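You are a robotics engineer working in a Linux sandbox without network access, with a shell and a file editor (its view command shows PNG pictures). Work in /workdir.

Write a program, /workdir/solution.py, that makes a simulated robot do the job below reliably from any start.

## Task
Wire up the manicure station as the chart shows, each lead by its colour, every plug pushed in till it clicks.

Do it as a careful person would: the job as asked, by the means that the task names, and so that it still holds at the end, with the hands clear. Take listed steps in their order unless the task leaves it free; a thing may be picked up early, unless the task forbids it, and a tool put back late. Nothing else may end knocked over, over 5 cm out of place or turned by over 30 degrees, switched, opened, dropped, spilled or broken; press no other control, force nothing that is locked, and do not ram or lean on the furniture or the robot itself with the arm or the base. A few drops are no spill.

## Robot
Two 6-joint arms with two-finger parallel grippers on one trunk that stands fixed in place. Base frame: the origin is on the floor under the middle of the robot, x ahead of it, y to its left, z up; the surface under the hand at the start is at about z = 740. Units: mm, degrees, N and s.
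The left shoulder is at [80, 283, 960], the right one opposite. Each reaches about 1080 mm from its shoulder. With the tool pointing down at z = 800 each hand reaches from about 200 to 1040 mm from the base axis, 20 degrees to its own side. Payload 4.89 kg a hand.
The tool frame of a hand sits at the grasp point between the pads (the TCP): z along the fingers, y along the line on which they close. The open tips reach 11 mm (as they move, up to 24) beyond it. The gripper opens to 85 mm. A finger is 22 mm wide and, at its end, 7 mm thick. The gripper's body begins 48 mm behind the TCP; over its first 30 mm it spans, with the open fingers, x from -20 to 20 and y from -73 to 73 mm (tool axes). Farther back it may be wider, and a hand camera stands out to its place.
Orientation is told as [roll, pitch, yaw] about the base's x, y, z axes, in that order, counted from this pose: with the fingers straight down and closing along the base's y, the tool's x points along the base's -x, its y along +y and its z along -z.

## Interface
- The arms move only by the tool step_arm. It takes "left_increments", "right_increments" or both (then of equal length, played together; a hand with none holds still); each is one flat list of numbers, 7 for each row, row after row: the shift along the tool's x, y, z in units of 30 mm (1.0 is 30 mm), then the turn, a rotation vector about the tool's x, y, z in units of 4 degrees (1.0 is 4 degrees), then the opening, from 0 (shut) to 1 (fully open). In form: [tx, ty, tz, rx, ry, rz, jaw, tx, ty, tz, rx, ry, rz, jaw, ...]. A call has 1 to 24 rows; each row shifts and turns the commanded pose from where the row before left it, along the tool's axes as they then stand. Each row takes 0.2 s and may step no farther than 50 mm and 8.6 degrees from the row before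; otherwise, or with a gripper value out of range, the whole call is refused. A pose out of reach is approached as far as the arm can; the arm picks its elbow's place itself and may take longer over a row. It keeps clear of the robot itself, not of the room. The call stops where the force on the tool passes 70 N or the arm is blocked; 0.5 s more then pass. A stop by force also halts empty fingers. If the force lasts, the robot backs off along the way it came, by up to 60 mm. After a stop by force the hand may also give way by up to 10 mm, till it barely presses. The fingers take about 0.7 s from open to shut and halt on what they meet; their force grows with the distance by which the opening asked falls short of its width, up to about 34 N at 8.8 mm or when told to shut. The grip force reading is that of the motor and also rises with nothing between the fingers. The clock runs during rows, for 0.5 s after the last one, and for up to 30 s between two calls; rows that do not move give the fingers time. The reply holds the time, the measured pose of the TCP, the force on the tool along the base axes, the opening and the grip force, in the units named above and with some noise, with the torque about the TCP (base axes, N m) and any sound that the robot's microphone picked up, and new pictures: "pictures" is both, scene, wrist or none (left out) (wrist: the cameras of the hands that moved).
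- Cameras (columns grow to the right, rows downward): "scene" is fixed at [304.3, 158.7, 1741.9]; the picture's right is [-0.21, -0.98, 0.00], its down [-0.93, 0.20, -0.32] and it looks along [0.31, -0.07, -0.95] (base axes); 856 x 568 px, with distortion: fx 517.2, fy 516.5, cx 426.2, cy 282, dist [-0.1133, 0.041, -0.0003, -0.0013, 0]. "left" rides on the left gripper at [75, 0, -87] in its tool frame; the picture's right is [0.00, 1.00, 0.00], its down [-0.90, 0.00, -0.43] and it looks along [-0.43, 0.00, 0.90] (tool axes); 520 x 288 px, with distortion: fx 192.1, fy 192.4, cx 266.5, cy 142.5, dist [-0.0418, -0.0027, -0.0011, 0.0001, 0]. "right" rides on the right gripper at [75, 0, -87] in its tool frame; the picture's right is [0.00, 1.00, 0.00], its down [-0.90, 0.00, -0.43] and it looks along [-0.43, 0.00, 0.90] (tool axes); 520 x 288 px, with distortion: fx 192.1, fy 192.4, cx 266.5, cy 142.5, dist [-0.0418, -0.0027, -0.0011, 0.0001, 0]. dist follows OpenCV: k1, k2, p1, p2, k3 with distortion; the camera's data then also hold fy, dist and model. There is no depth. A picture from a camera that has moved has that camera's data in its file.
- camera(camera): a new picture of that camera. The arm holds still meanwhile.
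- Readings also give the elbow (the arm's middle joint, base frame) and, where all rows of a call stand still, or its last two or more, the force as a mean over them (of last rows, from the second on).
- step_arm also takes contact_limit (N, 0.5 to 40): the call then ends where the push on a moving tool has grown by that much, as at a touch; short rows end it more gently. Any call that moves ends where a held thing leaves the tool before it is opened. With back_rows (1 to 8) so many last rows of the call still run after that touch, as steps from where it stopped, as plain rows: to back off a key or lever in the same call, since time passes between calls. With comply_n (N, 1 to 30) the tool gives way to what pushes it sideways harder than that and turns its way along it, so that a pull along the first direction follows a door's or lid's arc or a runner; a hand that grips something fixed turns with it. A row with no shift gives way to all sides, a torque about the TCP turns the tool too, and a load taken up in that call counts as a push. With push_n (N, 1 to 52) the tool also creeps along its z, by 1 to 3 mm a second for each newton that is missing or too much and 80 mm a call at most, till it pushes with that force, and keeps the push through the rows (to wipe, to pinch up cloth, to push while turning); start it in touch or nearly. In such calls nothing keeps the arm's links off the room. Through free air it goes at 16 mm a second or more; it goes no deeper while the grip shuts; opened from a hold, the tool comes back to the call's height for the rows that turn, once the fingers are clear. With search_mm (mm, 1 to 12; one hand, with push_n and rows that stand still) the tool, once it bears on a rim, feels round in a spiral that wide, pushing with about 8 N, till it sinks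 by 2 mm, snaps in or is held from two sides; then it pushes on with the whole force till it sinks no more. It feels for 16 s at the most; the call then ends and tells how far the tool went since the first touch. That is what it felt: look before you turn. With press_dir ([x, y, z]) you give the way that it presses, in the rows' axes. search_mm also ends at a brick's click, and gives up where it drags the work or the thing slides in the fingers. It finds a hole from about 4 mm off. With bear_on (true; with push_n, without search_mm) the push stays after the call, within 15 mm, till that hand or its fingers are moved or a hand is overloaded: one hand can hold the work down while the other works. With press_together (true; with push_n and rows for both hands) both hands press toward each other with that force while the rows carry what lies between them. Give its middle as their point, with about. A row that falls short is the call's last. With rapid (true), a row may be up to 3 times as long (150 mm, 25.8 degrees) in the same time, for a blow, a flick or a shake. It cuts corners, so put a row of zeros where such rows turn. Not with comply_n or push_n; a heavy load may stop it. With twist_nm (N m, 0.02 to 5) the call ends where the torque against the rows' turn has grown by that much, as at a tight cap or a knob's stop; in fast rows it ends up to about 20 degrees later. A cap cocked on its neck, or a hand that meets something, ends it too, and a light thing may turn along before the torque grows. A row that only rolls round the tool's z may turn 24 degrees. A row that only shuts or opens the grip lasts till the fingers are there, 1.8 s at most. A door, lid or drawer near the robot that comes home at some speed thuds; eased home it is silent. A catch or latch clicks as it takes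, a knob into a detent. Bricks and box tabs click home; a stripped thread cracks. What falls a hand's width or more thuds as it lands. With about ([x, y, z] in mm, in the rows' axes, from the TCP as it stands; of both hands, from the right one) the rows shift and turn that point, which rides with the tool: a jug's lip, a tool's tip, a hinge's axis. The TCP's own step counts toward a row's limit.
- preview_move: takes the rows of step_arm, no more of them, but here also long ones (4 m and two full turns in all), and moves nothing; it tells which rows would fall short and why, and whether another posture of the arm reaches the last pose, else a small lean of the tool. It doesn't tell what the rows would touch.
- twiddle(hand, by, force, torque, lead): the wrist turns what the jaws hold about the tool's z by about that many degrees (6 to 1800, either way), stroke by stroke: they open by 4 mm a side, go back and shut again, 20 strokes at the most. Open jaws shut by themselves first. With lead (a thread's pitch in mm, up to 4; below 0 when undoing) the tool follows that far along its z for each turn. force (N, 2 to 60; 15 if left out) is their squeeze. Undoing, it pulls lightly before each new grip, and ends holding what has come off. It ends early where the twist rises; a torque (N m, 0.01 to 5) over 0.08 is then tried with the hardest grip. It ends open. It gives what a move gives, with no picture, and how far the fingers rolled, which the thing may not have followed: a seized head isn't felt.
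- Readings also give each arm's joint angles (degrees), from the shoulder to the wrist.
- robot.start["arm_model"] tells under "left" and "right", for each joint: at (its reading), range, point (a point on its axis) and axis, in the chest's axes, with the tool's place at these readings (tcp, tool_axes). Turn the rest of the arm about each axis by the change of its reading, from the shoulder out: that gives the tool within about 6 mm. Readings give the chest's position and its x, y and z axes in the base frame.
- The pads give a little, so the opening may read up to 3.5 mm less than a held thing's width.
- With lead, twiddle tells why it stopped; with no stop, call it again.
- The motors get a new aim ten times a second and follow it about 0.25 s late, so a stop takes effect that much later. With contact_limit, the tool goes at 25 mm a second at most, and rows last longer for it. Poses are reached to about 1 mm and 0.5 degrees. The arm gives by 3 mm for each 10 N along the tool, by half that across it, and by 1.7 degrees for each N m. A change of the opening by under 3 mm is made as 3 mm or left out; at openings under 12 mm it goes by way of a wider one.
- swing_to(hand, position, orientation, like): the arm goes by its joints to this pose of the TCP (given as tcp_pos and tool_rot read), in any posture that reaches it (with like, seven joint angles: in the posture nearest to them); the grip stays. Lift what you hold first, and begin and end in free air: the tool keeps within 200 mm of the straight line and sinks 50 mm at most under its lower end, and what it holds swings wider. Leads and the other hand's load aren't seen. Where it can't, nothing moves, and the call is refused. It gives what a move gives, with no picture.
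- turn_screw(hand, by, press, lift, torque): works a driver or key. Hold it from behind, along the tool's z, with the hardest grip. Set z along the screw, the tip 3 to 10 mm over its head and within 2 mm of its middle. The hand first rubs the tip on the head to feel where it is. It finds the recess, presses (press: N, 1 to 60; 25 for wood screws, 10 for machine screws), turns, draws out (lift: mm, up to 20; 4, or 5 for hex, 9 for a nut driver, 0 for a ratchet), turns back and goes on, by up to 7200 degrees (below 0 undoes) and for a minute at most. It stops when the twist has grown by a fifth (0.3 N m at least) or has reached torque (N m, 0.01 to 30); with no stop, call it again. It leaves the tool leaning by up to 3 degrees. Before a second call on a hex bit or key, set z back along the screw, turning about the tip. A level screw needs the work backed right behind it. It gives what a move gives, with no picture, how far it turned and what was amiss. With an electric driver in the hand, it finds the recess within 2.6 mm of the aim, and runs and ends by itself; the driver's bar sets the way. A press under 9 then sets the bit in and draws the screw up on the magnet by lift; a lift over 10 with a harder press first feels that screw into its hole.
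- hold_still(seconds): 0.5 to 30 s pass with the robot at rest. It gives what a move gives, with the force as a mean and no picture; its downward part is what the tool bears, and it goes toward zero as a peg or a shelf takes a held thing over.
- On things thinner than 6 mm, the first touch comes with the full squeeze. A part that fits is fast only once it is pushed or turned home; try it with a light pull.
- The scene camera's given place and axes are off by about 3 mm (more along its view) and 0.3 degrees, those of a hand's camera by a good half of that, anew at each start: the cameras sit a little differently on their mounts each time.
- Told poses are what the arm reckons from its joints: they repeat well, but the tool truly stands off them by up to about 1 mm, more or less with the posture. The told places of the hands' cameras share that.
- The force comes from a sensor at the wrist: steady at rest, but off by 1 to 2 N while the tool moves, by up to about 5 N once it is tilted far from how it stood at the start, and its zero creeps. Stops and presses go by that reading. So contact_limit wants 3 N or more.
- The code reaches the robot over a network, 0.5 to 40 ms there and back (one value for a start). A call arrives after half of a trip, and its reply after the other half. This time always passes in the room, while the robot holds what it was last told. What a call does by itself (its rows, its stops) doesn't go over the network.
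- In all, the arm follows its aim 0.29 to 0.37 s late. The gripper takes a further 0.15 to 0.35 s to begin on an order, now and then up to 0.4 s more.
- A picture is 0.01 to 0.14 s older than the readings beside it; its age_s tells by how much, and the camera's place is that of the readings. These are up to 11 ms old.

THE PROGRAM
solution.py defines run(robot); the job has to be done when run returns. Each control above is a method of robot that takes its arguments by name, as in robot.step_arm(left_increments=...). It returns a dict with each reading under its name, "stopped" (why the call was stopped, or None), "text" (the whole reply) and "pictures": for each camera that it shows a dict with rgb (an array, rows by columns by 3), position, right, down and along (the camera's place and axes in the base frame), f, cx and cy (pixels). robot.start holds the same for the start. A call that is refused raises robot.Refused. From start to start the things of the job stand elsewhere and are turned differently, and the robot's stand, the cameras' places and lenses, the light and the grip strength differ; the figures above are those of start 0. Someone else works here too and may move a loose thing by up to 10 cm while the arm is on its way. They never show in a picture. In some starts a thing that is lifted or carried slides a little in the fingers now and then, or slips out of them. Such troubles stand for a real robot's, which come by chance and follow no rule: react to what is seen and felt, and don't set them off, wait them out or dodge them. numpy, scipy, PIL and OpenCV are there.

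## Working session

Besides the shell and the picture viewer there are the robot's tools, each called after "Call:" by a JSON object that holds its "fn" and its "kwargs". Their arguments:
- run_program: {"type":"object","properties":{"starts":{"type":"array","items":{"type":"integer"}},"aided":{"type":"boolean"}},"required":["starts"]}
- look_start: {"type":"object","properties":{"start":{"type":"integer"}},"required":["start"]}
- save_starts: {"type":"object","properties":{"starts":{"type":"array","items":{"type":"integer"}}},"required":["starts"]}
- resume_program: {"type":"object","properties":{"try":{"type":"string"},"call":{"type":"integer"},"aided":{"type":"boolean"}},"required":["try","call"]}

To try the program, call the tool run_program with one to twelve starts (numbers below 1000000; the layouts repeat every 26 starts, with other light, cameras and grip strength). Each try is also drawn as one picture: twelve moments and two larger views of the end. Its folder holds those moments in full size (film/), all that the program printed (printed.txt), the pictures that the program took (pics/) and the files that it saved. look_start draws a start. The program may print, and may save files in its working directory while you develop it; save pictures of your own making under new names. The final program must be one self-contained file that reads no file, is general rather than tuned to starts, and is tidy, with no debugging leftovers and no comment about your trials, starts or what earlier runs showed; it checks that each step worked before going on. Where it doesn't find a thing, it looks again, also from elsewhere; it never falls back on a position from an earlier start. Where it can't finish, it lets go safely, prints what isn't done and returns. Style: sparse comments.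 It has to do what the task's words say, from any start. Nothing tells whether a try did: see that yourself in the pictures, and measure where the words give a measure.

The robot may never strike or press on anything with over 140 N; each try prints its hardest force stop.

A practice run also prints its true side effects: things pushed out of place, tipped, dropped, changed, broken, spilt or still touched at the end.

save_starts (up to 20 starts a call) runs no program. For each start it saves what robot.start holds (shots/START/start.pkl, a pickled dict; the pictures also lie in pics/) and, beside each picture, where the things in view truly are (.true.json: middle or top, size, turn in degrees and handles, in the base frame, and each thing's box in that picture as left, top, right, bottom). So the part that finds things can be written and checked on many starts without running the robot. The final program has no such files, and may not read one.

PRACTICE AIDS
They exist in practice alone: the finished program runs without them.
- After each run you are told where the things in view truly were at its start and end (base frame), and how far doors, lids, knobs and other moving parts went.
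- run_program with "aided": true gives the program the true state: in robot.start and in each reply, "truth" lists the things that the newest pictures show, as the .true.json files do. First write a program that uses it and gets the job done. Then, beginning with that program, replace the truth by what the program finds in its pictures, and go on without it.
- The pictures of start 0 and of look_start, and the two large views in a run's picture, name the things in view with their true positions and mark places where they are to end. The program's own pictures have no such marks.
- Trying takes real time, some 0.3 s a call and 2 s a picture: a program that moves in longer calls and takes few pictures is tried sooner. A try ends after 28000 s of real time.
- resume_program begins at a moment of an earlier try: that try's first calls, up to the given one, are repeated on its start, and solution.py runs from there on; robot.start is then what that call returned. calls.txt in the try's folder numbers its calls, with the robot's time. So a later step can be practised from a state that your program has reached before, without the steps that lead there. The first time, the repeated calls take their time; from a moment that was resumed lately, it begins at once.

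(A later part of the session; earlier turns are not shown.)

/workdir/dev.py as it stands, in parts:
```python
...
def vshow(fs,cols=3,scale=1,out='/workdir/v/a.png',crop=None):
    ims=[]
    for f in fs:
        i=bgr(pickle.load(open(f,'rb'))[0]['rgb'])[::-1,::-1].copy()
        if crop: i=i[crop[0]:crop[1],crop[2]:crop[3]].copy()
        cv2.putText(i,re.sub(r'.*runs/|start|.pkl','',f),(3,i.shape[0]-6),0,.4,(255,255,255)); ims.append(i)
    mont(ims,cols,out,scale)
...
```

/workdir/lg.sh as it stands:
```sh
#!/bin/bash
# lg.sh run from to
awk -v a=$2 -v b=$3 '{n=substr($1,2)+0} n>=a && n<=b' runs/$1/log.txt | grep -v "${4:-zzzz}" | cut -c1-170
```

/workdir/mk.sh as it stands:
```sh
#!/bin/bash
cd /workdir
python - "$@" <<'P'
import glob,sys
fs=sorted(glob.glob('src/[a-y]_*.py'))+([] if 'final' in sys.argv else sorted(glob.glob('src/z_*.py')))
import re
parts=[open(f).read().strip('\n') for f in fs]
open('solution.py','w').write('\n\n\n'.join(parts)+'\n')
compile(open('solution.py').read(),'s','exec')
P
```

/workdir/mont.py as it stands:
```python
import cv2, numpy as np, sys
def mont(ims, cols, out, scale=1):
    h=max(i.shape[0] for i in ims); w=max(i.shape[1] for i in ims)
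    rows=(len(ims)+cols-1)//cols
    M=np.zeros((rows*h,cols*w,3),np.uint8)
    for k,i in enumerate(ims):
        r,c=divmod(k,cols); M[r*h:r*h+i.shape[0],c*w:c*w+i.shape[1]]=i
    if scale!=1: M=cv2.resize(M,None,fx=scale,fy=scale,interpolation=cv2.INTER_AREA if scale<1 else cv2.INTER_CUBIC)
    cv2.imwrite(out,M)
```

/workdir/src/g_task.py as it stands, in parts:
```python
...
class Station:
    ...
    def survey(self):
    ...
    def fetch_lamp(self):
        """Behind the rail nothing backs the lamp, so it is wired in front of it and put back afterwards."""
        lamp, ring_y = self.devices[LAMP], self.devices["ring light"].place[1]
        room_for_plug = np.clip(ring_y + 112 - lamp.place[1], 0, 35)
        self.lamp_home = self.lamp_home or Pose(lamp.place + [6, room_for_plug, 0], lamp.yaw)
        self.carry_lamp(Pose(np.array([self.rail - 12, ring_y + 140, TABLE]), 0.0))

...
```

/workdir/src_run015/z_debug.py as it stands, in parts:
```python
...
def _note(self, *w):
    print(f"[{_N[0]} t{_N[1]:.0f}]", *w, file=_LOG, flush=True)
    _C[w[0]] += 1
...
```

```bash
cd /workdir && ./lg.sh 018_start53 0 36 "device [rpdf]" | cut -c1-130; ./lg.sh 018_start53 655 840 "push \|lane\|device [rpdf]\|rail\|gap [ygrb]\|inspect [rpdf]\|loose\|job\|close\|down\|shut" | cut -c1-110 | tail -32; python - <<'E'
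from dev import *
ims=[]
for s,n in ((27,22),(53,22),(1,22)):
    f=glob.glob(f'runs/018_start{s}/v02[0-4]_left.pkl'); f.sort(); ims.append(f[0])
vshow(ims,3,1)
E
```

```text
[3 t5] device curing lamp <969.0,328.0 0.0 s0.46>
[3 t5] rail 848.3083252451167
[10 t27] roof 24.8 [-1.8  0.   1.2] [0.2 0.4 1.1]
[15 t42] stopped stopped in row 11 (left hand): the force on the tool changed by as much as was asked; the commanded pose now l
[15 t42] put 22.3 [ 0.1 -0.9 -1.8] [-0.6  0.9 20.1]
[22 t54] inspect curing lamp <819.1,385.5 9.7 s0.19>
[22 t54] SETBACK the curing lamp is not where it was
[25 t63] device curing lamp <731.8,347.4 38.0 s0.76>
[25 t63] rail 848.3083252451167
[27 t73] inspect curing lamp <731.2,346.3 38.6 s0.92>
[31 t78] SETBACK the left arm does not reach its aim
[32 t81] lane purple -30 76 405
[32 t81] lane yellow 214 378 398
[32 t81] lane red -13 108 388
[32 t81] lane blue -428 -326 346
[32 t81] lane green -224 -128 288
[35 t86] loose yellow [<689.7,311.7 -28.7 s0.82>, <650.7,353.3 -69.9 s0.77>]
[698 t1126] pushed curing lamp [847.9 385.4 767.8] [-34.5   0.4   8. ]
[702 t1130] inspect curing lamp <836.5,427.1 17.0 s0.91>
[705 t1136] pushed curing lamp [844.7 425.2 764.5] [-24.5   2.3   3.2]
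[708 t1139] inspect curing lamp <839.9,451.9 10.5 s0.93>
[712 t1145] pushed curing lamp [848.1 440.2 764.6] [-25.    5.3   4.5]
[715 t1148] inspect curing lamp <845.1,465.1 4.4 s0.93>
[727 t1167] seat purple [ 3.5 -3.2 -0.3] 0.97 13.3
[733 t1174] heard snap
[739 t1182] inspect curing lamp <845.9,464.9 4.7 s0.71>
[739 t1182] gap purple curing lamp POWER 2.0 0.99
[744 t1189] gap purple power hub LAMP 1.5 0.98
[758 t1217] roof 27.4 [-0.7 -1.4  2.4] [ 0.2 -0.2  1.7]
[763 t1235] stopped stopped in row 12 (left hand): the force on the tool changed by as much as was asked; the 
[763 t1235] put 22.0 [-1.4 -1.6 -0.2] [ 3.1 -0.4 17.1]
[771 t1250] inspect curing lamp <998.0,347.0 1.2 s0.56>
[771 t1250] gap purple curing lamp POWER -12.0 0.0
[775 t1255] gap purple power hub LAMP 1.0 0.97
[784 t1273] device curing lamp <972.0,358.0 -3.0 s0.43>
[789 t1291] stopped stopped in row 8 (left hand): the force on the tool changed by as much as was asked; the c
[790 t1292] roof 0.0 [-1.  -2.1 -1.6] [-28.8   2.    3.9]
[795 t1302] SETBACK the fingers missed the lamp's roof
[798 t1308] device curing lamp <981.0,358.0 0.0 s0.48>
[805 t1329] stopped stopped in row 6 (left hand): the force on the tool changed by as much as was asked; the c
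[806 t1331] roof 0.0 [-1.3 -1.4 -0.6] [-33.2  -0.1   3.9]
[811 t1341] SETBACK the fingers missed the lamp's roof
[814 t1347] device curing lamp <765.0,589.0 3.0 s0.42>
[816 t1358] inspect curing lamp <764.7,592.1 -6.5 s0.07>
[816 t1358] SETBACK the curing lamp is not where it was
[819 t1364] device curing lamp <975.0,358.0 0.0 s0.44>
[824 t1384] stopped stopped in row 9 (left hand): the force on the tool changed by as much as was asked; the c
[825 t1386] roof 0.0 [-5.5 -1.3 10.8] [-24.6   0.8  10.1]
[830 t1397] SETBACK the fingers missed the lamp's roof
```

View /workdir/v/a.png

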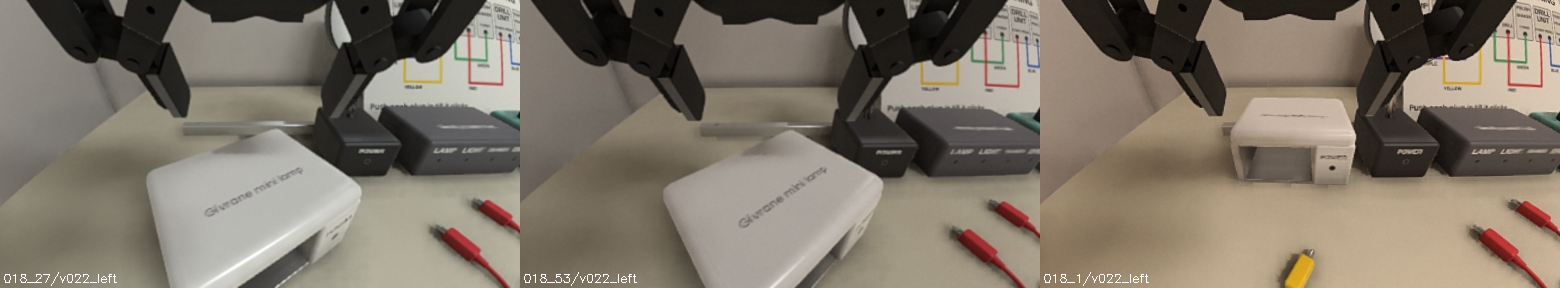

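```bash
cd /workdir && cat > src/z_exp.py <<'E'
class _Verbose:
    def __init__(s, r): s._r = r; s.on = False
    def __getattr__(s, k):
        f = getattr(s._r, k)
        if k != "step_arm" or not s.on: return f
        def g(**kw):
            kw["pictures"] = "both"; o = f(**kw)
            _note(None, "at", *(np.array(o["left_" + n]) for n in ("tcp_pos", "tool_rot", "wrist_force", "wrist_torque")), o["left_grip_width"]); return o
        return g
def _run(robot):
    robot = _Verbose(robot)
    st = Station(robot); st.survey(); robot.on = True
    st.fetch_lamp()
E
./mk.sh
```

```text
(no output)
```

Call:
{"fn": "run_program", "kwargs": {"starts": [27]}}

```text
start 27: the program ran to its end; ended at 51 s after 19 calls; force stops 0; side effects: ms lamp tipped; picture: runs/019_start27/film.png
truly, at the start (base frame, mm): purple lead middle [575.0, 114.0, 742.0]; purple plug middle [689.0, 145.0, 746.0], turned -95.0 degrees; purple plug middle [682.0, 65.0, 746.0], turned -95.0 degrees; yellow lead middle [620.0, 403.0, 743.0]; yellow plug middle [735.0, 378.0, 746.0], turned -122.0 degrees; yellow plug middle [693.0, 310.0, 746.0], turned -122.0 degrees; green lead middle [598.0, -84.0, 743.0]; green plug middle [711.0, -49.0, 746.0], turned -92.0 degrees; green plug middle [708.0, -129.0, 746.0], turned -92.0 degrees; red lead middle [666.0, 116.0, 747.0]; red plug middle [754.0, 190.0, 746.0], turned -67.0 degrees; red plug middle [785.0, 117.0, 746.0], turned -67.0 degrees; blue lead middle [649.0, -296.0, 743.0]; blue plug middle [763.0, -238.0, 746.0], turned -81.0 degrees; blue plug middle [775.0, -317.0, 746.0], turned -81.0 degrees; desk ring light middle [905.0, 245.0, 861.0], turned -90.0 degrees
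truly, at the end (base frame, mm): purple lead middle [575.0, 114.0, 742.0]; purple plug middle [689.0, 145.0, 746.0], turned -95.0 degrees; purple plug middle [682.0, 65.0, 746.0], turned -95.0 degrees; yellow lead middle [620.0, 403.0, 743.0]; yellow plug middle [735.0, 378.0, 746.0], turned -122.0 degrees; yellow plug middle [693.0, 310.0, 746.0], turned -122.0 degrees; green lead middle [598.0, -84.0, 743.0]; green plug middle [711.0, -49.0, 746.0], turned -92.0 degrees; green plug middle [708.0, -129.0, 746.0], turned -92.0 degrees; red lead middle [666.0, 116.0, 747.0]; red plug middle [754.0, 190.0, 746.0], turned -67.0 degrees; red plug middle [785.0, 117.0, 746.0], turned -67.0 degrees; blue lead middle [649.0, -296.0, 743.0]; blue plug middle [763.0, -238.0, 746.0], turned -81.0 degrees; blue plug middle [775.0, -317.0, 746.0], turned -81.0 degrees; mini curing lamp middle [849.0, 458.0, 795.0], turned -40.0 degrees
setbacks 0 draws 0 calls 19 sim 51.1 real 63
```

```bash
cd /workdir; grep -v "device [rpdf]" runs/019_start27/log.txt | cut -c1-150; python - <<'E'
from dev import *
fs=sorted(glob.glob('runs/019_start27/pics/*_scene.png'))[1:]; print(len(fs))
ims=[]
for f in fs[-8:]:
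    a=cv2.rotate(cv2.imread(f.replace('scene','left')),cv2.ROTATE_90_COUNTERCLOCKWISE)[60:460].copy(); cv2.putText(a,f[-13:-10],(5,15),0,.5,(255,255,255)); ims.append(a)
mont(ims,4,'v/a.png',1.2)
E
```

```text
[3 t5] device curing lamp <975.0,328.0 0.0 s0.52>
[3 t5] rail 850.5949558633703
[4 t15] at [620.4 348.4 999.9] [ 0.  -0.1  0.2] [-0.2 -0.7 -0.8] [ 0.1 -0.1  0. ] 85.2
[6 t21] at [857.1 343.8 846.9] [ 79.9   0.1 -90.1] [ 0.2 -1.2  2.6] [0.1 0.4 0.2] 36.8
[7 t22] at [937.  343.9 813.4] [ 79.9   0.1 -90.1] [-0.4 -0.7  1.8] [0.1 0.3 0.1] 36.8
[8 t25] at [987.  344.1 806.2] [ 79.8   0.1 -90. ] [ 0.2 -0.6  2.3] [0.1 0.4 0.1] 36.8
[9 t26] at [987.2 343.9 807.6] [ 80.8  -0.1 -90.1] [-0.2 -1.5  3.6] [0.2 0.1 0.2] 25.2
[9 t26] roof 25.2 [-0.2 -1.5  3.6] [ 0.2 -0.1  0.6]
[10 t28] at [987.4 344.5 841.5] [ 89.8   0.1 -90. ] [ 0.3 -1.7 -2.6] [0.2 0.6 0.3] 22.0
[11 t31] at [987.3 399.  841.1] [ 89.8   0.1 -90. ] [-0.1 -1.  -1.7] [0.2 0.7 0.2] 22.0
[12 t37] at [851.3 398.4 841.5] [ 89.8   0.1 -90. ] [ 0.9 -1.1 -2.3] [0.2 0.6 0.2] 22.0
[13 t38] at [851.3 398.4 841.5] [ 89.8   0.1 -90. ] [ 0.8 -0.9 -2.3] [0.2 0.6 0.2] 22.0
[14 t41] stopped stopped in row 11 (left hand): the force on the tool changed by as much as was asked; the commanded pose now l
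[14 t41] at [850.3 398.5 826.7] [ 86.5   0.4 -90. ] [-1.  -0.5  3.2] [ 0.2  0.1 -0.1] 22.8
[14 t41] put 22.8 [-1.  -0.5  3.2] [-0.3  0.1 19.7]
[15 t43] at [849.9 398.4 826.4] [ 86.6   0.2 -90.1] [ 0.5 -1.   1.5] [0.1 0.6 0.2] 36.4
[16 t45] at [789.8 398.6 828.6] [ 85.9   0.4 -89.6] [ 2.  -0.3 -0.5] [0.1 0.5 0. ] 36.4
[17 t46] at [730.3 398.4 889.9] [ 85.9   0.4 -89.6] [ 0.2 -0.2  3. ] [0.1 0.5 0.1] 36.0
[18 t47] at [ 701.3  347.6 1000.1] [ 79.4   0.1 -89.6] [0.  0.  2.3] [0.1 0.4 0. ] 36.0
14
```

View /workdir/v/a.png

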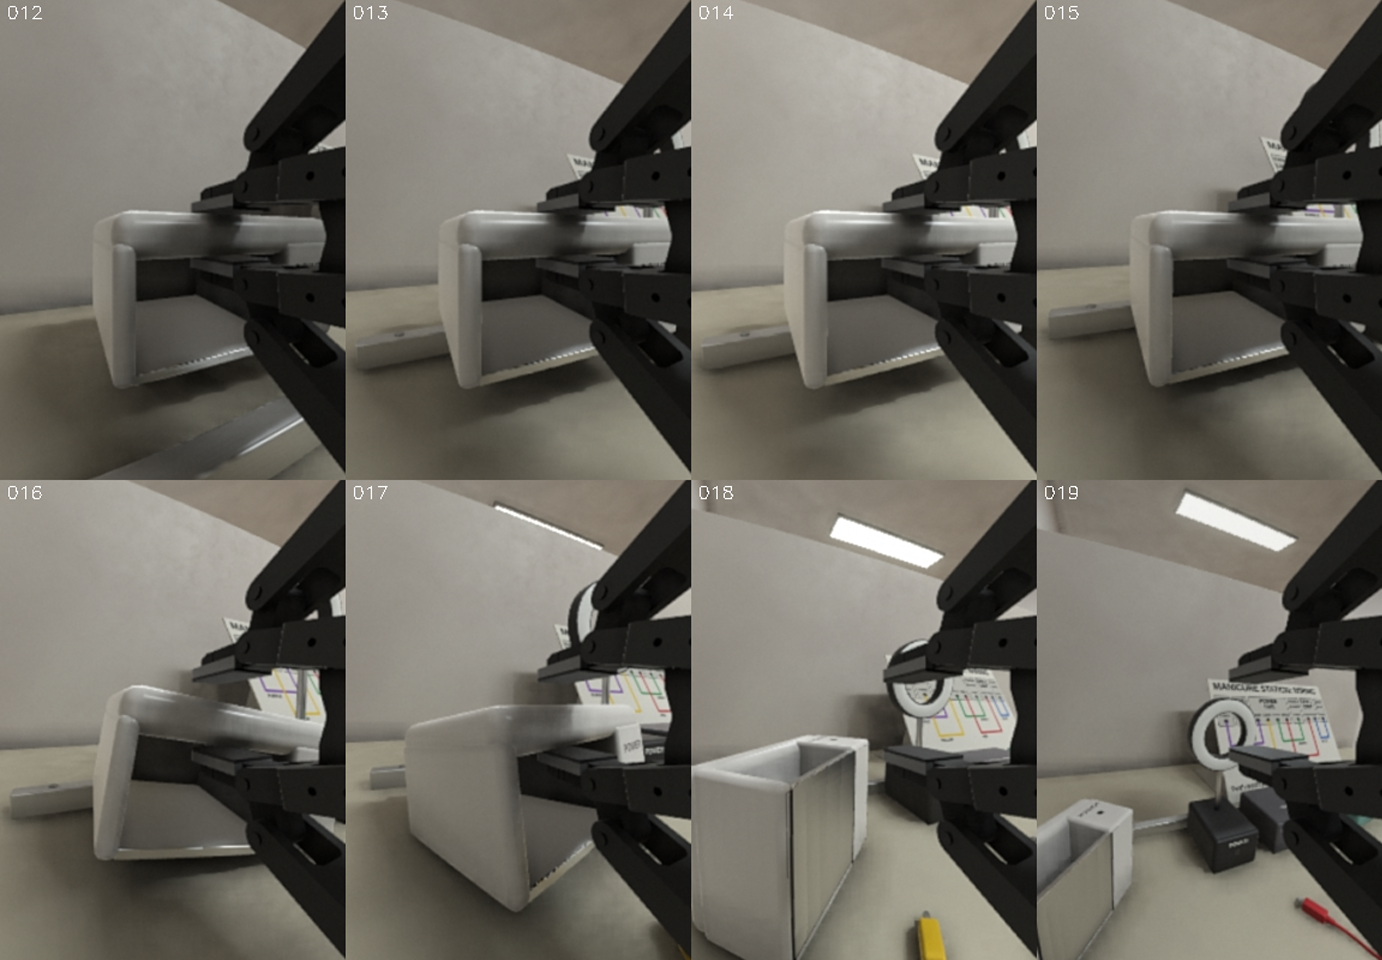

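```bash
cd /workdir && ls && wc -l src/* && cat mk.sh && cat src/z_exp.py
```

```text
camt.py
dev.py
dv.py
e1.py
e2.py
e3.py
lg.sh
lib0.py
mk.sh
mont.py
ov.py
ovr.py
pics
res.py
runs
shots
solution.py
src
src_run011
src_run015
st.py
start0
sv.py
t1.py
t10.py
t11.py
t2.py
t3.py
t4.py
t5.py
t6.py
t7.py
t8.py
t9.py
tb.py
v
  194 src/a_geom.py
   78 src/b_devices.py
   86 src/c_faces.py
  154 src/d_plugs.py
  105 src/e_arm.py
  161 src/f_grips.py
  529 src/g_task.py
   31 src/z_debug.py
   13 src/z_exp.py
 1351 total
#!/bin/bash
cd /workdir
python - "$@" <<'P'
import glob,sys
fs=sorted(glob.glob('src/[a-y]_*.py'))+([] if 'final' in sys.argv else sorted(glob.glob('src/z_*.py')))
import re
parts=[open(f).read().strip('\n') for f in fs]
open('solution.py','w').write('\n\n\n'.join(parts)+'\n')
compile(open('solution.py').read(),'s','exec')
P
class _Verbose:
    def __init__(s, r): s._r = r; s.on = False
    def __getattr__(s, k):
        f = getattr(s._r, k)
        if k != "step_arm" or not s.on: return f
        def g(**kw):
            kw["pictures"] = "both"; o = f(**kw)
            _note(None, "at", *(np.array(o["left_" + n]) for n in ("tcp_pos", "tool_rot", "wrist_force", "wrist_torque")), o["left_grip_width"]); return o
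        return g
def _run(robot):
    robot = _Verbose(robot)
    st = Station(robot); st.survey(); robot.on = True
    st.fetch_lamp()
```

```bash
cd /workdir && cat src/g_task.py
```

```text
End = namedtuple("End", "colour device label")
# The chart, in the order of work; each lead's left socket comes first.
WIRING = [End("blue", "drill unit", "PEDAL"), End("blue", "foot pedal", "SIGNAL"),
          End("green", "power hub", "SHAKER"), End("green", "polish shaker", "POWER"),
          End("red", "power hub", "DRILL"), End("red", "drill unit", "POWER"),
          End("yellow", "ring light", "POWER"), End("yellow", "power hub", "LIGHT"),
          End("purple", "curing lamp", "POWER"), End("purple", "power hub", "LAMP")]
# Where each lead waits, measured leftward from the hub, so that none that is wired before it comes to lie on it
LANES = {"purple": (315, 465), "yellow": (165, 315), "red": (15, 165), "blue": (-490, -250), "green": (-250, 15)}
# How far before the devices and to the left of a lead a hand goes to look for its plugs
LOOKOUTS = ((190, 0), (190, 140), (190, -140), (250, 280), (250, -280), (260, 0), (130, 70), (130, -70))
LAMP = "curing lamp"
ROOF = np.array([12.0, 16.0, 67.0])
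ROOF_OPENING = 36.0
STIFFNESS = 3.3
CARRY_Z = TABLE + 60
MOST_ROUNDS = 60
MOST_SETBACKS = 16


class Station:
    def __init__(self, robot):
        self.robot = robot
        self.left, self.right = self.arms = Arm(robot, "left"), Arm(robot, "right")
        self.devices = {}
        self.surveyed = False
        self.rail = None
        self.done = set()
        self.stuck = set()
        self.awkward = set()
        self.setbacks = Counter()
        self.shunned = []
        self.whereabouts = {}
        self.relaid = Counter()
        self.lamp_home = None

    def note(self, *words):
        pass

    @property
    def seated(self):
        return self.done | self.stuck

    def filled(self, name):
        return [end.label for end in self.seated if end.device == name]

    def socket(self, end):
        return Pose(self.devices[end.device].at([0, self.aside(end), SOCKET_Z - TABLE]), self.devices[end.device].yaw)

    @staticmethod
    def aside(end):
        return next(offset for offset, label in KINDS[end.device].sockets if label == end.label)

    def anchor(self, colour):
        return next((self.socket(end).place for end in self.seated if end.colour == colour), None)

    def arm_at(self, y):
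        return self.left if y > 40 else self.right

    def look_with_both(self, x, left_y, right_y):
        for arm in self.arms:
            arm.jaw = 1.0
        goals = {arm: (np.array([x, y, 960.0]), tool_for(0, 10)) for arm, y in zip(self.arms, (left_y, right_y))}
        if drive(goals, rest=1, pictures="wrist"):
            raise Setback("the arms were stopped on the way to their lookout")
        return [arm.view() for arm in self.arms]

    def survey(self):
        x = (600, 660, 560)[sum(self.setbacks.values()) % 3]
        shots = [(arm, arm.picture, arm.tcp, arm.tool, arm.opening)
                 for left_y, right_y in ((420, -60), (260, -220), (100, -380))
                 for arm, _ in zip(self.arms, self.look_with_both(x, left_y, right_y))]
        for arm in self.arms:
            arm.shift = camera_shift([View(*shot) for owner, *shot in shots if owner is arm])
        views = [View(*shot, arm.shift) for arm, *shot in shots]
        found = find_devices(views)
        if len(found) < len(KINDS):
            raise Setback("not in sight: " + ", ".join(name for name in KINDS if name not in found))
        for name, pose in found.items():
            fitted = fit_front(views, KINDS[name], self.filled(name), pose, reach=12)
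            self.devices[name] = fitted if fitted.score > 0.4 else pose
            self.note("device", name, self.devices[name])
        backs = [pose.place[0] + KINDS[name].width / 4 * abs(heading(pose.yaw)[1]) for name, pose in self.devices.items()]
        self.rail = self.rail or max(back for back in backs if back < np.median(backs) + 45) - 1
        self.surveyed = True
        self.note("rail", self.rail)

    def take_over(self, arm, place, tool):
        """Bring one open hand here while the other makes room."""
        other = self.right if arm is self.left else self.left
        arm.jaw = 1.0
        parked = np.array([540.0, 470.0 * other.outward, 1000.0])
        if drive({arm: (place, tool), other: (parked, tool_for(0, 10))}):
            raise Setback("the arms were stopped on their way")

    def before(self, name, back, aside, up):
        """A place before a device's front, but never in among the row of devices."""
        place = self.devices[name].at([-back, aside, up])
        return np.array([min(place[0], self.rail - back + 5), *place[1:]])

    def inspect(self, arm, name, aside=0.0):
        """Look down on a front from a safe height and fit it anew."""
        pose = self.devices[name]
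        view = arm.look(self.before(name, 60, aside, 140), tool_for(pose.yaw, 30), jaw=1)
        fitted = fit_front([view], KINDS[name], self.filled(name), pose)
        self.note("inspect", name, fitted)
        if fitted.score < (0.47 if self.filled(name) else 0.55):
            self.surveyed = False
            raise Setback(f"the {name} is not where it was")
        self.devices[name] = fitted
        return view

    def approach(self, arm, name, aside=0.0):
        self.take_over(arm, self.before(name, 90, aside, 180), tool_for(self.devices[name].yaw, 30))
        return self.inspect(arm, name, aside)

    def behind_rail(self, name):
        return self.devices[name].place[0] > self.rail + 60

    def is_backed(self, name):
        pose = self.devices[name]
        return self.behind_rail(name) or (abs(pose.yaw) < 1.6 and pose.place[0] > self.rail - 3)

    def back_against_rail(self, arm, name):
        """Push a device home with the shut fingers, so that it cannot give way to a plug."""
        middle = -32 if name == LAMP else 0
        height = 47 if self.filled(name) else 25
        tool = tool_for(0)
        nose = tool @ [-PAD_HALF, 0, SHUT_REACH]
        for attempt in range(3):
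            if self.is_backed(name):
                return
            pose = self.devices[name]
            aside = middle or np.sign(pose.yaw) * KINDS[name].width / 4 * (attempt > 0)
            start = pose.at([0, aside, height]) - nose
            settled = Pose(np.array([self.rail, pose.at([100, 0, 0])[1], TABLE]), 0.0)
            arm.travel(start + [-15, 0, 60], tool, jaw=0)
            arm.travel(start + [-6, 0, 0], rest=2)
            zero = arm.force
            arm.move(settled.at([3, aside, height]) - nose, step=4, contact_limit=35)
            while (zero - arm.force)[0] < 24 and arm.aim[0] + nose[0] < self.rail + 20:
                if arm.move(arm.aim + [3, 0, 0]):
                    break
            self.note("pushed", name, arm.tcp + nose, arm.force - zero)
            settled.place[0] = arm.tcp[0] + nose[0]
            arm.move(arm.aim + [-22, 0, 3])
            arm.move(arm.aim + UP * 50)
            self.devices[name] = settled
            self.inspect(arm, name, middle)
            if self.devices[name].place[0] > self.rail + 3:
                self.rail = self.devices[name].place[0]

    def carry_lamp(self, goal):
        """Take the lamp by its roof, with the wrist turned over and the hand level, and lift it across the rail."""
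        arm, lamp = self.left, self.devices[LAMP]
        free_air = np.array([self.rail - 230, lamp.place[1] + 20, TABLE + 260])
        start = landing = lamp.at(ROOF)
        passage = max(start[1], goal.at(ROOF)[1])

        def hover_to(place):
            legs = ((arm.aim[0], passage), (place[0], passage), place[:2])
            return not any(arm.move(np.array([*leg, start[2] + 35]), step=10, contact_limit=6) for leg in legs)

        self.take_over(arm, free_air, tool_for(0, 0))
        upright, self.surveyed = arm.joints, False
        arm.swing(free_air + [80, 0, 0], (80, 0, -90), upright[:4] + [upright[4] - 90, -90, 90])
        try:
            arm.travel(lamp.at(ROOF + [-130, 0, 40]), level_tool(lamp.yaw, 10), jaw=ROOF_OPENING / FULL_OPENING)
            arm.settle(lamp.at(ROOF + [-50, 0, 6]))
            arm.move(start, step=4, contact_limit=4)
            arm.move(jaw=0)
            self.note("roof", arm.opening, arm.force, arm.tcp - start)
            if not arm.holds(17, 28) or np.linalg.norm(arm.tcp - start) > 15:
                raise Setback("the fingers missed the lamp's roof")
            arm.move(start + UP * 35, level_tool(goal.yaw, 0), step=5)
            if hover_to(goal.at(ROOF)):
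                landing, self.devices[LAMP] = goal.at(ROOF), goal
            else:
                hover_to(start)
            arm.move(landing, level_tool(goal.yaw, 10), step=3, contact_limit=25)
            self.note("put", arm.opening, arm.force, arm.tcp - landing)
            if landing is start or not arm.holds(17, 28):
                raise Setback("the lamp did not come across the rail")
            self.surveyed = True
        finally:
            arm.move(jaw=ROOF_OPENING / FULL_OPENING)
            arm.move(arm.aim - arm.aim_tool[:, 2] * 60, step=10)
            arm.move(arm.aim + [-60, 0, 60])
            arm.move(free_air + [80, 0, 0], level_tool(0, 10))
            arm.swing(free_air, (0, 0, 0), upright)

    def fetch_lamp(self):
        """Behind the rail nothing backs the lamp, so it is wired in front of it and put back afterwards."""
        lamp, ring_y = self.devices[LAMP], self.devices["ring light"].place[1]
        room_for_plug = np.clip(ring_y + 112 - lamp.place[1], 0, 35)
        self.lamp_home = self.lamp_home or Pose(lamp.place + [6, room_for_plug, 0], lamp.yaw)
        self.carry_lamp(Pose(np.array([self.rail - 12, ring_y + 140, TABLE]), 0.0))

    def square_devices(self):
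        wanted = {end.device for end in WIRING if end not in self.done}
        if LAMP in wanted and self.behind_rail(LAMP):
            self.fetch_lamp()
        for name, pose in self.devices.items():
            if name in wanted and not self.is_backed(name):
                arm = self.arm_at(pose.place[1])
                self.approach(arm, name)
                self.back_against_rail(arm, name)
                arm.travel(arm.aim + [-30, 0, 50])

    def plugs_in(self, views, colour, xs, ys):
        seated = [self.socket(end).at([-BODY_HALF - 8 * (end in self.stuck), 0, 0])
                  for end in self.seated if end.colour == colour]

        def is_seated(plug):
            return any(np.linalg.norm(view.project(plug.place) - view.project(place))
                       < 13 * view.focal[0] / np.linalg.norm(place - view.position) for view in views for place in seated)

        plugs = find_plugs(views, colour, (xs[0], min(xs[1], self.rail + 5)), ys)
        return [plug for plug in plugs if not is_seated(plug)][:2 - len(seated)]

    def search(self, colour, count):
        """Look for a lead's loose plugs from one place after another, till all are in plain sight."""
        middle, anchor = self.whereabouts[colour], self.anchor(colour)
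        if anchor is not None:
            middle = np.clip(middle, anchor[1] - 250, anchor[1] + 250)
        views = []
        for back, aside in LOOKOUTS:
            arm = self.arm_at(middle + aside)
            self.take_over(arm, np.array([self.rail - back, middle + aside, TABLE + 190]), tool_for(0, 10))
            views.append(arm.look())
            plugs = self.plugs_in(views, colour, (self.rail - 360, self.rail + 5), (middle - 500, middle + 500))
            self.note("loose", colour, plugs)
            if sum(plug.score > 0.7 - 0.04 * len(views) for plug in plugs) == count:
                break
        return plugs

    def next_ends(self):
        """The open ends of the lead whose turn it is; one that keeps failing waits for the others."""
        ends = [end for end in WIRING if end not in self.seated]
        colour = min((end.colour for end in ends), key=lambda colour: self.setbacks[colour] // 5)
        return [end for end in ends if end.colour == colour]

    def choose(self, ends):
        """A plug and its socket. The plug that moves away from its mate goes first, so the cable does not cross itself."""
        plugs = self.search(ends[0].colour, len(ends))
        if not plugs:
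            raise Setback(f"no loose {ends[0].colour} plug is in sight")
        if len(plugs) == 1:
            return plugs[0], min(ends, key=lambda end: np.linalg.norm(self.socket(end).place - plugs[0].place))
        leftward = sum(heading(plug.yaw + 90) for plug in plugs) + [0, 0.3, 0]
        plugs = sorted(plugs, key=lambda plug: -plug.at([-30, 0, 0]) @ leftward)
        outward = [side * (self.socket(end).place[1] - plug.place[1]) for side, plug, end in zip((1, -1), plugs, ends)]
        return plugs[np.argmax(outward)], ends[np.argmax(outward)]

    def examine(self, arm, colour, plug):
        """Look at a plug from close by, following it if it has moved."""
        for _ in range(3):
            yaw = np.clip(plug.yaw, -60, 60)
            place = tcp_for(plug.place, yaw) + UP * 80 - heading(yaw) * 10
            while not hand_fits(self.devices, place, tool_for(yaw), 60):
                place = place + [-10, 0, 0]
            view = arm.look(place, tool_for(yaw), jaw=0.7)
            near = self.plugs_in([view], colour, plug.place[0] + np.array([-130, 130]), plug.place[1] + np.array([-130, 130]))
            seen = min(near, key=lambda other: np.linalg.norm(other.place - plug.place), default=None)
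            self.note("close", colour, seen)
            if seen is None or np.linalg.norm(seen.place - plug.place) > 40:
                break
            if np.linalg.norm(seen.place - plug.place) < 15 and abs(np.clip(seen.yaw, -60, 60) - yaw) < 25:
                return view, seen
            plug = seen
        raise Setback(f"the {colour} plug is not where it was")

    def clutter(self, view, colour, plug, steps):
        return Clutter(view, colour, plug, {end.colour for end in self.seated}, self.rail, steps)

    def take(self, arm, grip):
        """Lower the fingers round a lead and shut them; returns how much higher than meant they stand."""
        arm.travel(grip.tcp + UP * 55, grip.tool, grip.opening / FULL_OPENING)
        arm.settle(grip.tcp + UP * 18)
        stopped = arm.move(arm.aim - UP * 18, step=3, contact_limit=5)
        raised = arm.tcp[2] - grip.tcp[2]
        self.note("down", grip.opening, arm.tcp - grip.tcp, arm.force)
        if stopped and min(raised, arm.tcp[2] - TABLE - SHUT_REACH) > 3:
            raise Setback("something lies under the fingers")
        arm.move(jaw=0)
        self.note("shut", arm.opening)
        if not arm.holds(*grip.widths):
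            raise Setback("the fingers missed the lead")
        return raised

    def stray_lead(self):
        """A wholly loose lead that lies outside its lane, if there is one; those with an empty lane come first."""
        hub = self.devices["power hub"].place[1]
        views = self.look_with_both(self.rail - 210, hub + 240, hub - 200)
        plane = lattice(np.arange(self.rail - 310, self.rail - 10, 2), hub + np.arange(-680, 610, 2), CABLE_Z)[:, :, 0]
        spreads = {colour: plane[plan_map(views, [view.leads[colour] for view in views], plane) > 0.45, 1] - hub
                   for colour in LANES}
        strays = {}
        for colour, lane in LANES.items():
            right, left = np.percentile(spreads[colour] if len(spreads[colour]) > 50 else lane, (3, 97))
            self.whereabouts[colour] = hub + (left + right) / 2
            self.note("lane", colour, round(right), round(left), len(spreads[colour]))
            if self.anchor(colour) is None and self.relaid[colour] < 3 and not lane[0] < right < left < lane[1]:
                others = np.concatenate([spread for other, spread in spreads.items() if other != colour])
                strays[colour] = np.sum(np.abs(others - np.mean(lane)) < 55) // 30
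        return min(strays, key=strays.get, default=None)

    def relay(self, colour):
        """Lift a lead by its middle till it hangs free, and lay it in its lane with the plugs toward the devices."""
        self.relaid[colour] += 1
        plugs = self.search(colour, 2)
        if not plugs:
            raise Setback(f"no {colour} plug is in sight")
        between = np.mean([plug.place for plug in plugs], 0)
        middle = np.mean([plug.at([-110, 0, 0]) for plug in plugs], 0)
        lane = self.devices["power hub"].place[1] + np.mean(LANES[colour])
        arm = self.arm_at((middle[1] + lane) / 2)
        self.take_over(arm, np.array([min(middle[0], self.rail - 150), middle[1], TABLE + 150]), tool_for(0, 0))
        view = arm.look()
        grips = [(cost + abs(length - CABLE_LENGTH / 2 - 24) + 40 * sum(np.linalg.norm(place - grip.tcp) < 12 for place in self.shunned), grip)
                 for plug in plugs
                 for grip, _, length, cost in self.clutter(view, colour, fit_plug(view, colour, plug), 40).cable_grips(self.devices)
                 if length > CABLE_LENGTH / 2 - 30]
        if not grips:
            raise Setback(f"there is no room to take the {colour} lead")
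        cost, grip = min(grips, key=lambda choice: choice[0])
        self.note("relay", colour, round(cost), grip.tcp, round(grip.yaw))
        self.shunned.append(grip.tcp)
        across = tool_for(np.copysign(90, grip.yaw), 0)
        ground = np.array([self.rail - 80, lane, TABLE + SHUT_REACH])
        between = np.array([min(between[0], self.rail - 100), between[1], ground[2]])
        with self.handling(arm):
            self.take(arm, grip)
            for share, height in ((0.25, 120), (1, 270)):
                arm.travel(grip.tcp + share * (between - grip.tcp) + UP * height, step=20)
            arm.travel(ground + [-20, 0, 270], across, step=20, rest=5)
            for back, height in ((0, 225), (50, 185), (110, 125), (160, 60), (200, 4)):
                arm.travel(ground + [-back, 0, height], step=12)

    def draw_out(self, arm, end, plug, body_grip):
        """Slide a crowded plug over the table to a bare place."""
        aside = (0, -90, 90)[self.setbacks[end.colour] % 3]
        view = arm.look(np.array([self.rail - 200, plug.place[1] + aside, TABLE + 130]), tool_for(0, 0), jaw=1)
        clutter = self.clutter(view, end.colour, plug, 40)
        plan = plan_draw(clutter, body_grip, self.devices, self.anchor(end.colour), self.shunned)
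        if plan is None:
            raise Setback(f"there is no room to take the {end.colour} lead")
        grip, release = plan
        self.note("draw", end.colour, plug, grip.tcp, round(grip.yaw), release.tcp, round(release.yaw), grip.opening)
        self.shunned.append(grip.tcp)
        with self.handling(arm):
            self.take(arm, grip)
            arm.move(arm.aim + UP * 5)
            if arm.move(release.tcp + UP * 5, release.tool, step=5, contact_limit=3.5):
                arm.move(arm.aim + (grip.tcp - arm.aim) * 8 / np.linalg.norm(grip.tcp - arm.aim))
                raise Setback(f"the {end.colour} lead is caught")
            self.lay_down(arm)

    def carry(self, arm, end, plug):
        socket, pin = self.socket(end), PINS[end.colour]
        body = np.array([*plug.place[:2], CARRY_Z])
        arm.travel(tcp_for(body, plug.yaw), step=15)
        body[0] = min(body[0], self.rail - BODY_HALF - pin - (22 if abs(plug.yaw) < 50 else 110))
        arm.travel(tcp_for(body, plug.yaw), step=15)
        if abs(plug.yaw) >= 50:
            arm.travel(tcp_for(body, 0), tool_for(0))
        above = socket.at([-BODY_HALF - pin - 22, 0, CARRY_Z - SOCKET_Z])
        arm.travel(tcp_for(above, socket.yaw), tool_for(socket.yaw), step=20)

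    def push(self, arm, end, home, most):
        """Push a plug on in short steps, then ease off; tells if it clicked, and how far short of home it came."""
        axis = heading(self.socket(end).yaw)
        arm.move(rest=2)
        zero, arm.heard = arm.force, ""
        step = axis * 9
        for _ in range(24):
            stopped = arm.move(arm.aim + step, step=2.5)
            load = arm.force - zero
            push, short = -load @ axis, (home - arm.tcp) @ axis
            self.note("push", frame(self.socket(end).yaw) @ (arm.tcp - home), frame(self.socket(end).yaw) @ load, arm.heard)
            if "snap" in arm.heard or stopped or push > most or short < -12:
                break
            step = axis * np.clip((home - arm.aim) @ axis, 2.5, 9 if push < 10 else 4) + 0.15 * (load + push * axis)
        arm.move(arm.aim - axis * max(push - 2, 0) / STIFFNESS)
        return "snap" in arm.heard, short

    def plug_in(self, arm, end, plug, grip):
        socket, pin = self.socket(end), PINS[end.colour]
        axis = heading(socket.yaw)
        with self.handling(arm):
            raised = self.take(arm, grip)
            self.carry(arm, end, plug)
            home = tcp_for(socket.at([-BODY_HALF, 0, raised]), socket.yaw)
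            view = arm.look(home - axis * (pin + 22), step=5, contact_limit=8)
            seat, match = fit_held_plug(view, end.colour, Pose(arm.tcp - tcp_for(UP * raised, socket.yaw), socket.yaw))
            self.note("seat", end.colour, seat, round(match, 2), arm.opening)
            if not arm.holds(*BODY_WIDTHS) or match < 0.6:
                raise Setback(f"the {end.colour} plug has slid in the fingers")
            for lift in (0, -3, 3):
                arm.settle(home + UP * lift - axis * (pin + 5))
                clicked, short = self.push(arm, end, home + UP * lift, 38)
                if clicked or -12 < short < pin - 3.5:
                    (self.done if clicked else self.stuck).add(end)
                    return
                arm.move(home + UP * lift - axis * (pin + 5), step=4)
            arm.move(arm.aim - axis * 25)
            raise Setback(f"the {end.colour} plug missed the {end.device}'s socket")

    def lay_down(self, arm):
        if arm.jaw == 0 and arm.holds(0.5, 19):
            arm.move(np.array([*arm.aim[:2], TABLE + SHUT_REACH + 3]), step=5, contact_limit=6)

    @contextmanager
    def handling(self, arm):
        """Whatever happens within, the hand lets go and comes up afterwards; after a setback it first puts down."""
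        try:
            yield
        except Setback:
            self.lay_down(arm)
            raise
        finally:
            arm.move(jaw=min(arm.opening + 11, 30) / FULL_OPENING if arm.jaw < 0.1 else arm.jaw)
            arm.move(arm.aim + UP * 30, step=15)
            arm.move(np.array([min(arm.aim[0], self.rail - 70), arm.aim[1], max(arm.aim[2], TABLE + 150)]), step=30)

    def connect(self, plug, end):
        arm = self.arm_at((plug.place[1] + 2 * self.socket(end).place[1]) / 3)
        self.approach(arm, end.device, self.aside(end))
        self.back_against_rail(arm, end.device)
        view, plug = self.examine(arm, end.colour, plug)
        clutter = self.clutter(view, end.colour, plug, 12)
        grip = clutter.body_grip(self.devices)
        if grip and clutter.lifts_clear() and end not in self.awkward:
            self.awkward.add(end)
            self.plug_in(arm, end, plug, grip)
        else:
            grip = None if end in self.awkward else grip
            self.awkward.discard(end)
            self.draw_out(arm, end, plug, grip)

    def gap(self, view, end):
        """How far a plug stands out of its socket; None if there is none in it."""
        gap, match = fit_seated_plug(view, end.colour, self.socket(end))
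        self.note("gap", *end, round(gap, 1), round(match, 2))
        return gap if match > 0.6 else None

    def press_home(self, end):
        """Push a plug that sticks in its socket from behind, with the fingers shut round its sleeve."""
        arm = self.arm_at(self.socket(end).place[1])
        self.approach(arm, end.device, self.aside(end))
        self.back_against_rail(arm, end.device)
        gap = self.gap(self.inspect(arm, end.device, self.aside(end)), end)
        if gap is None:
            return self.stuck.remove(end)
        socket = self.socket(end)
        home = tcp_for(socket.at([-2 * BODY_HALF - 7.5, 0, -3]), socket.yaw)
        start = home - heading(socket.yaw) * (gap + 5)
        arm.travel(start + UP * 45, tool_for(socket.yaw), 18 / FULL_OPENING)
        with self.handling(arm):
            if arm.move(start, step=4, contact_limit=5):
                raise Setback("something lies under the fingers")
            arm.move(jaw=7 / FULL_OPENING)
            clicked, _ = self.push(arm, end, home, 52)
        if not clicked:
            gap = self.gap(self.inspect(arm, end.device, self.aside(end)), end)
            if gap is None or gap > 3:
                raise Setback(f"the {end.colour} plug does not click into the {end.device}")
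        self.stuck.remove(end)
        self.done.add(end)

    def verify(self):
        """Look at every socket once more, and take those off the list whose plug has come out."""
        for name in KINDS:
            ends = [end for end in WIRING if end.device == name]
            view = self.approach(self.arm_at(self.devices[name].place[1]), name, np.mean([self.aside(end) for end in ends]))
            for end in ends:
                gap = self.gap(view, end)
                if gap is None or gap > 5:
                    self.done.remove(end)
                    self.stuck.add(end)
                    self.surveyed = False

    def work(self):
        for _ in range(MOST_ROUNDS):
            subject = None
            try:
                if not self.surveyed:
                    self.survey()
                    self.square_devices()
                stuck = [end for end in WIRING if end in self.stuck and self.setbacks[end] < 3]
                if len(self.done) == len(WIRING):
                    self.verify()
                    if self.stuck:
                        continue
                    if not self.lamp_home or self.behind_rail(LAMP) or self.setbacks[LAMP] > 1:
                        return
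                    subject = LAMP
                    self.carry_lamp(self.lamp_home)
                elif stuck:
                    subject = stuck[0]
                    self.press_home(subject)
                elif len(self.seated) < len(WIRING):
                    ends = self.next_ends()
                    subject = ends[0].colour
                    if len(ends) == 2 and (stray := self.stray_lead()):
                        subject = None
                        self.relay(stray)
                        continue
                    plug, end = self.choose(ends)
                    self.note("job", plug, *end)
                    self.connect(plug, end)
                else:
                    return
            except Setback as setback:
                self.note("SETBACK", setback)
                self.setbacks[subject] += 1
                if sum(self.setbacks.values()) >= MOST_SETBACKS:
                    return


def run(robot):
    station = Station(robot)
    station.work()
    drive({arm: (np.array([540.0, 300.0 * arm.outward, 1000.0]), tool_for(0, 10)) for arm in station.arms})
    for end in WIRING:
        if end not in station.done:
            print(f"Not done: the {end.colour} lead to {end.label} on the {end.device}")
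    if station.lamp_home and not station.behind_rail(LAMP):
        print("Not done: putting the curing lamp back behind the rail")
```

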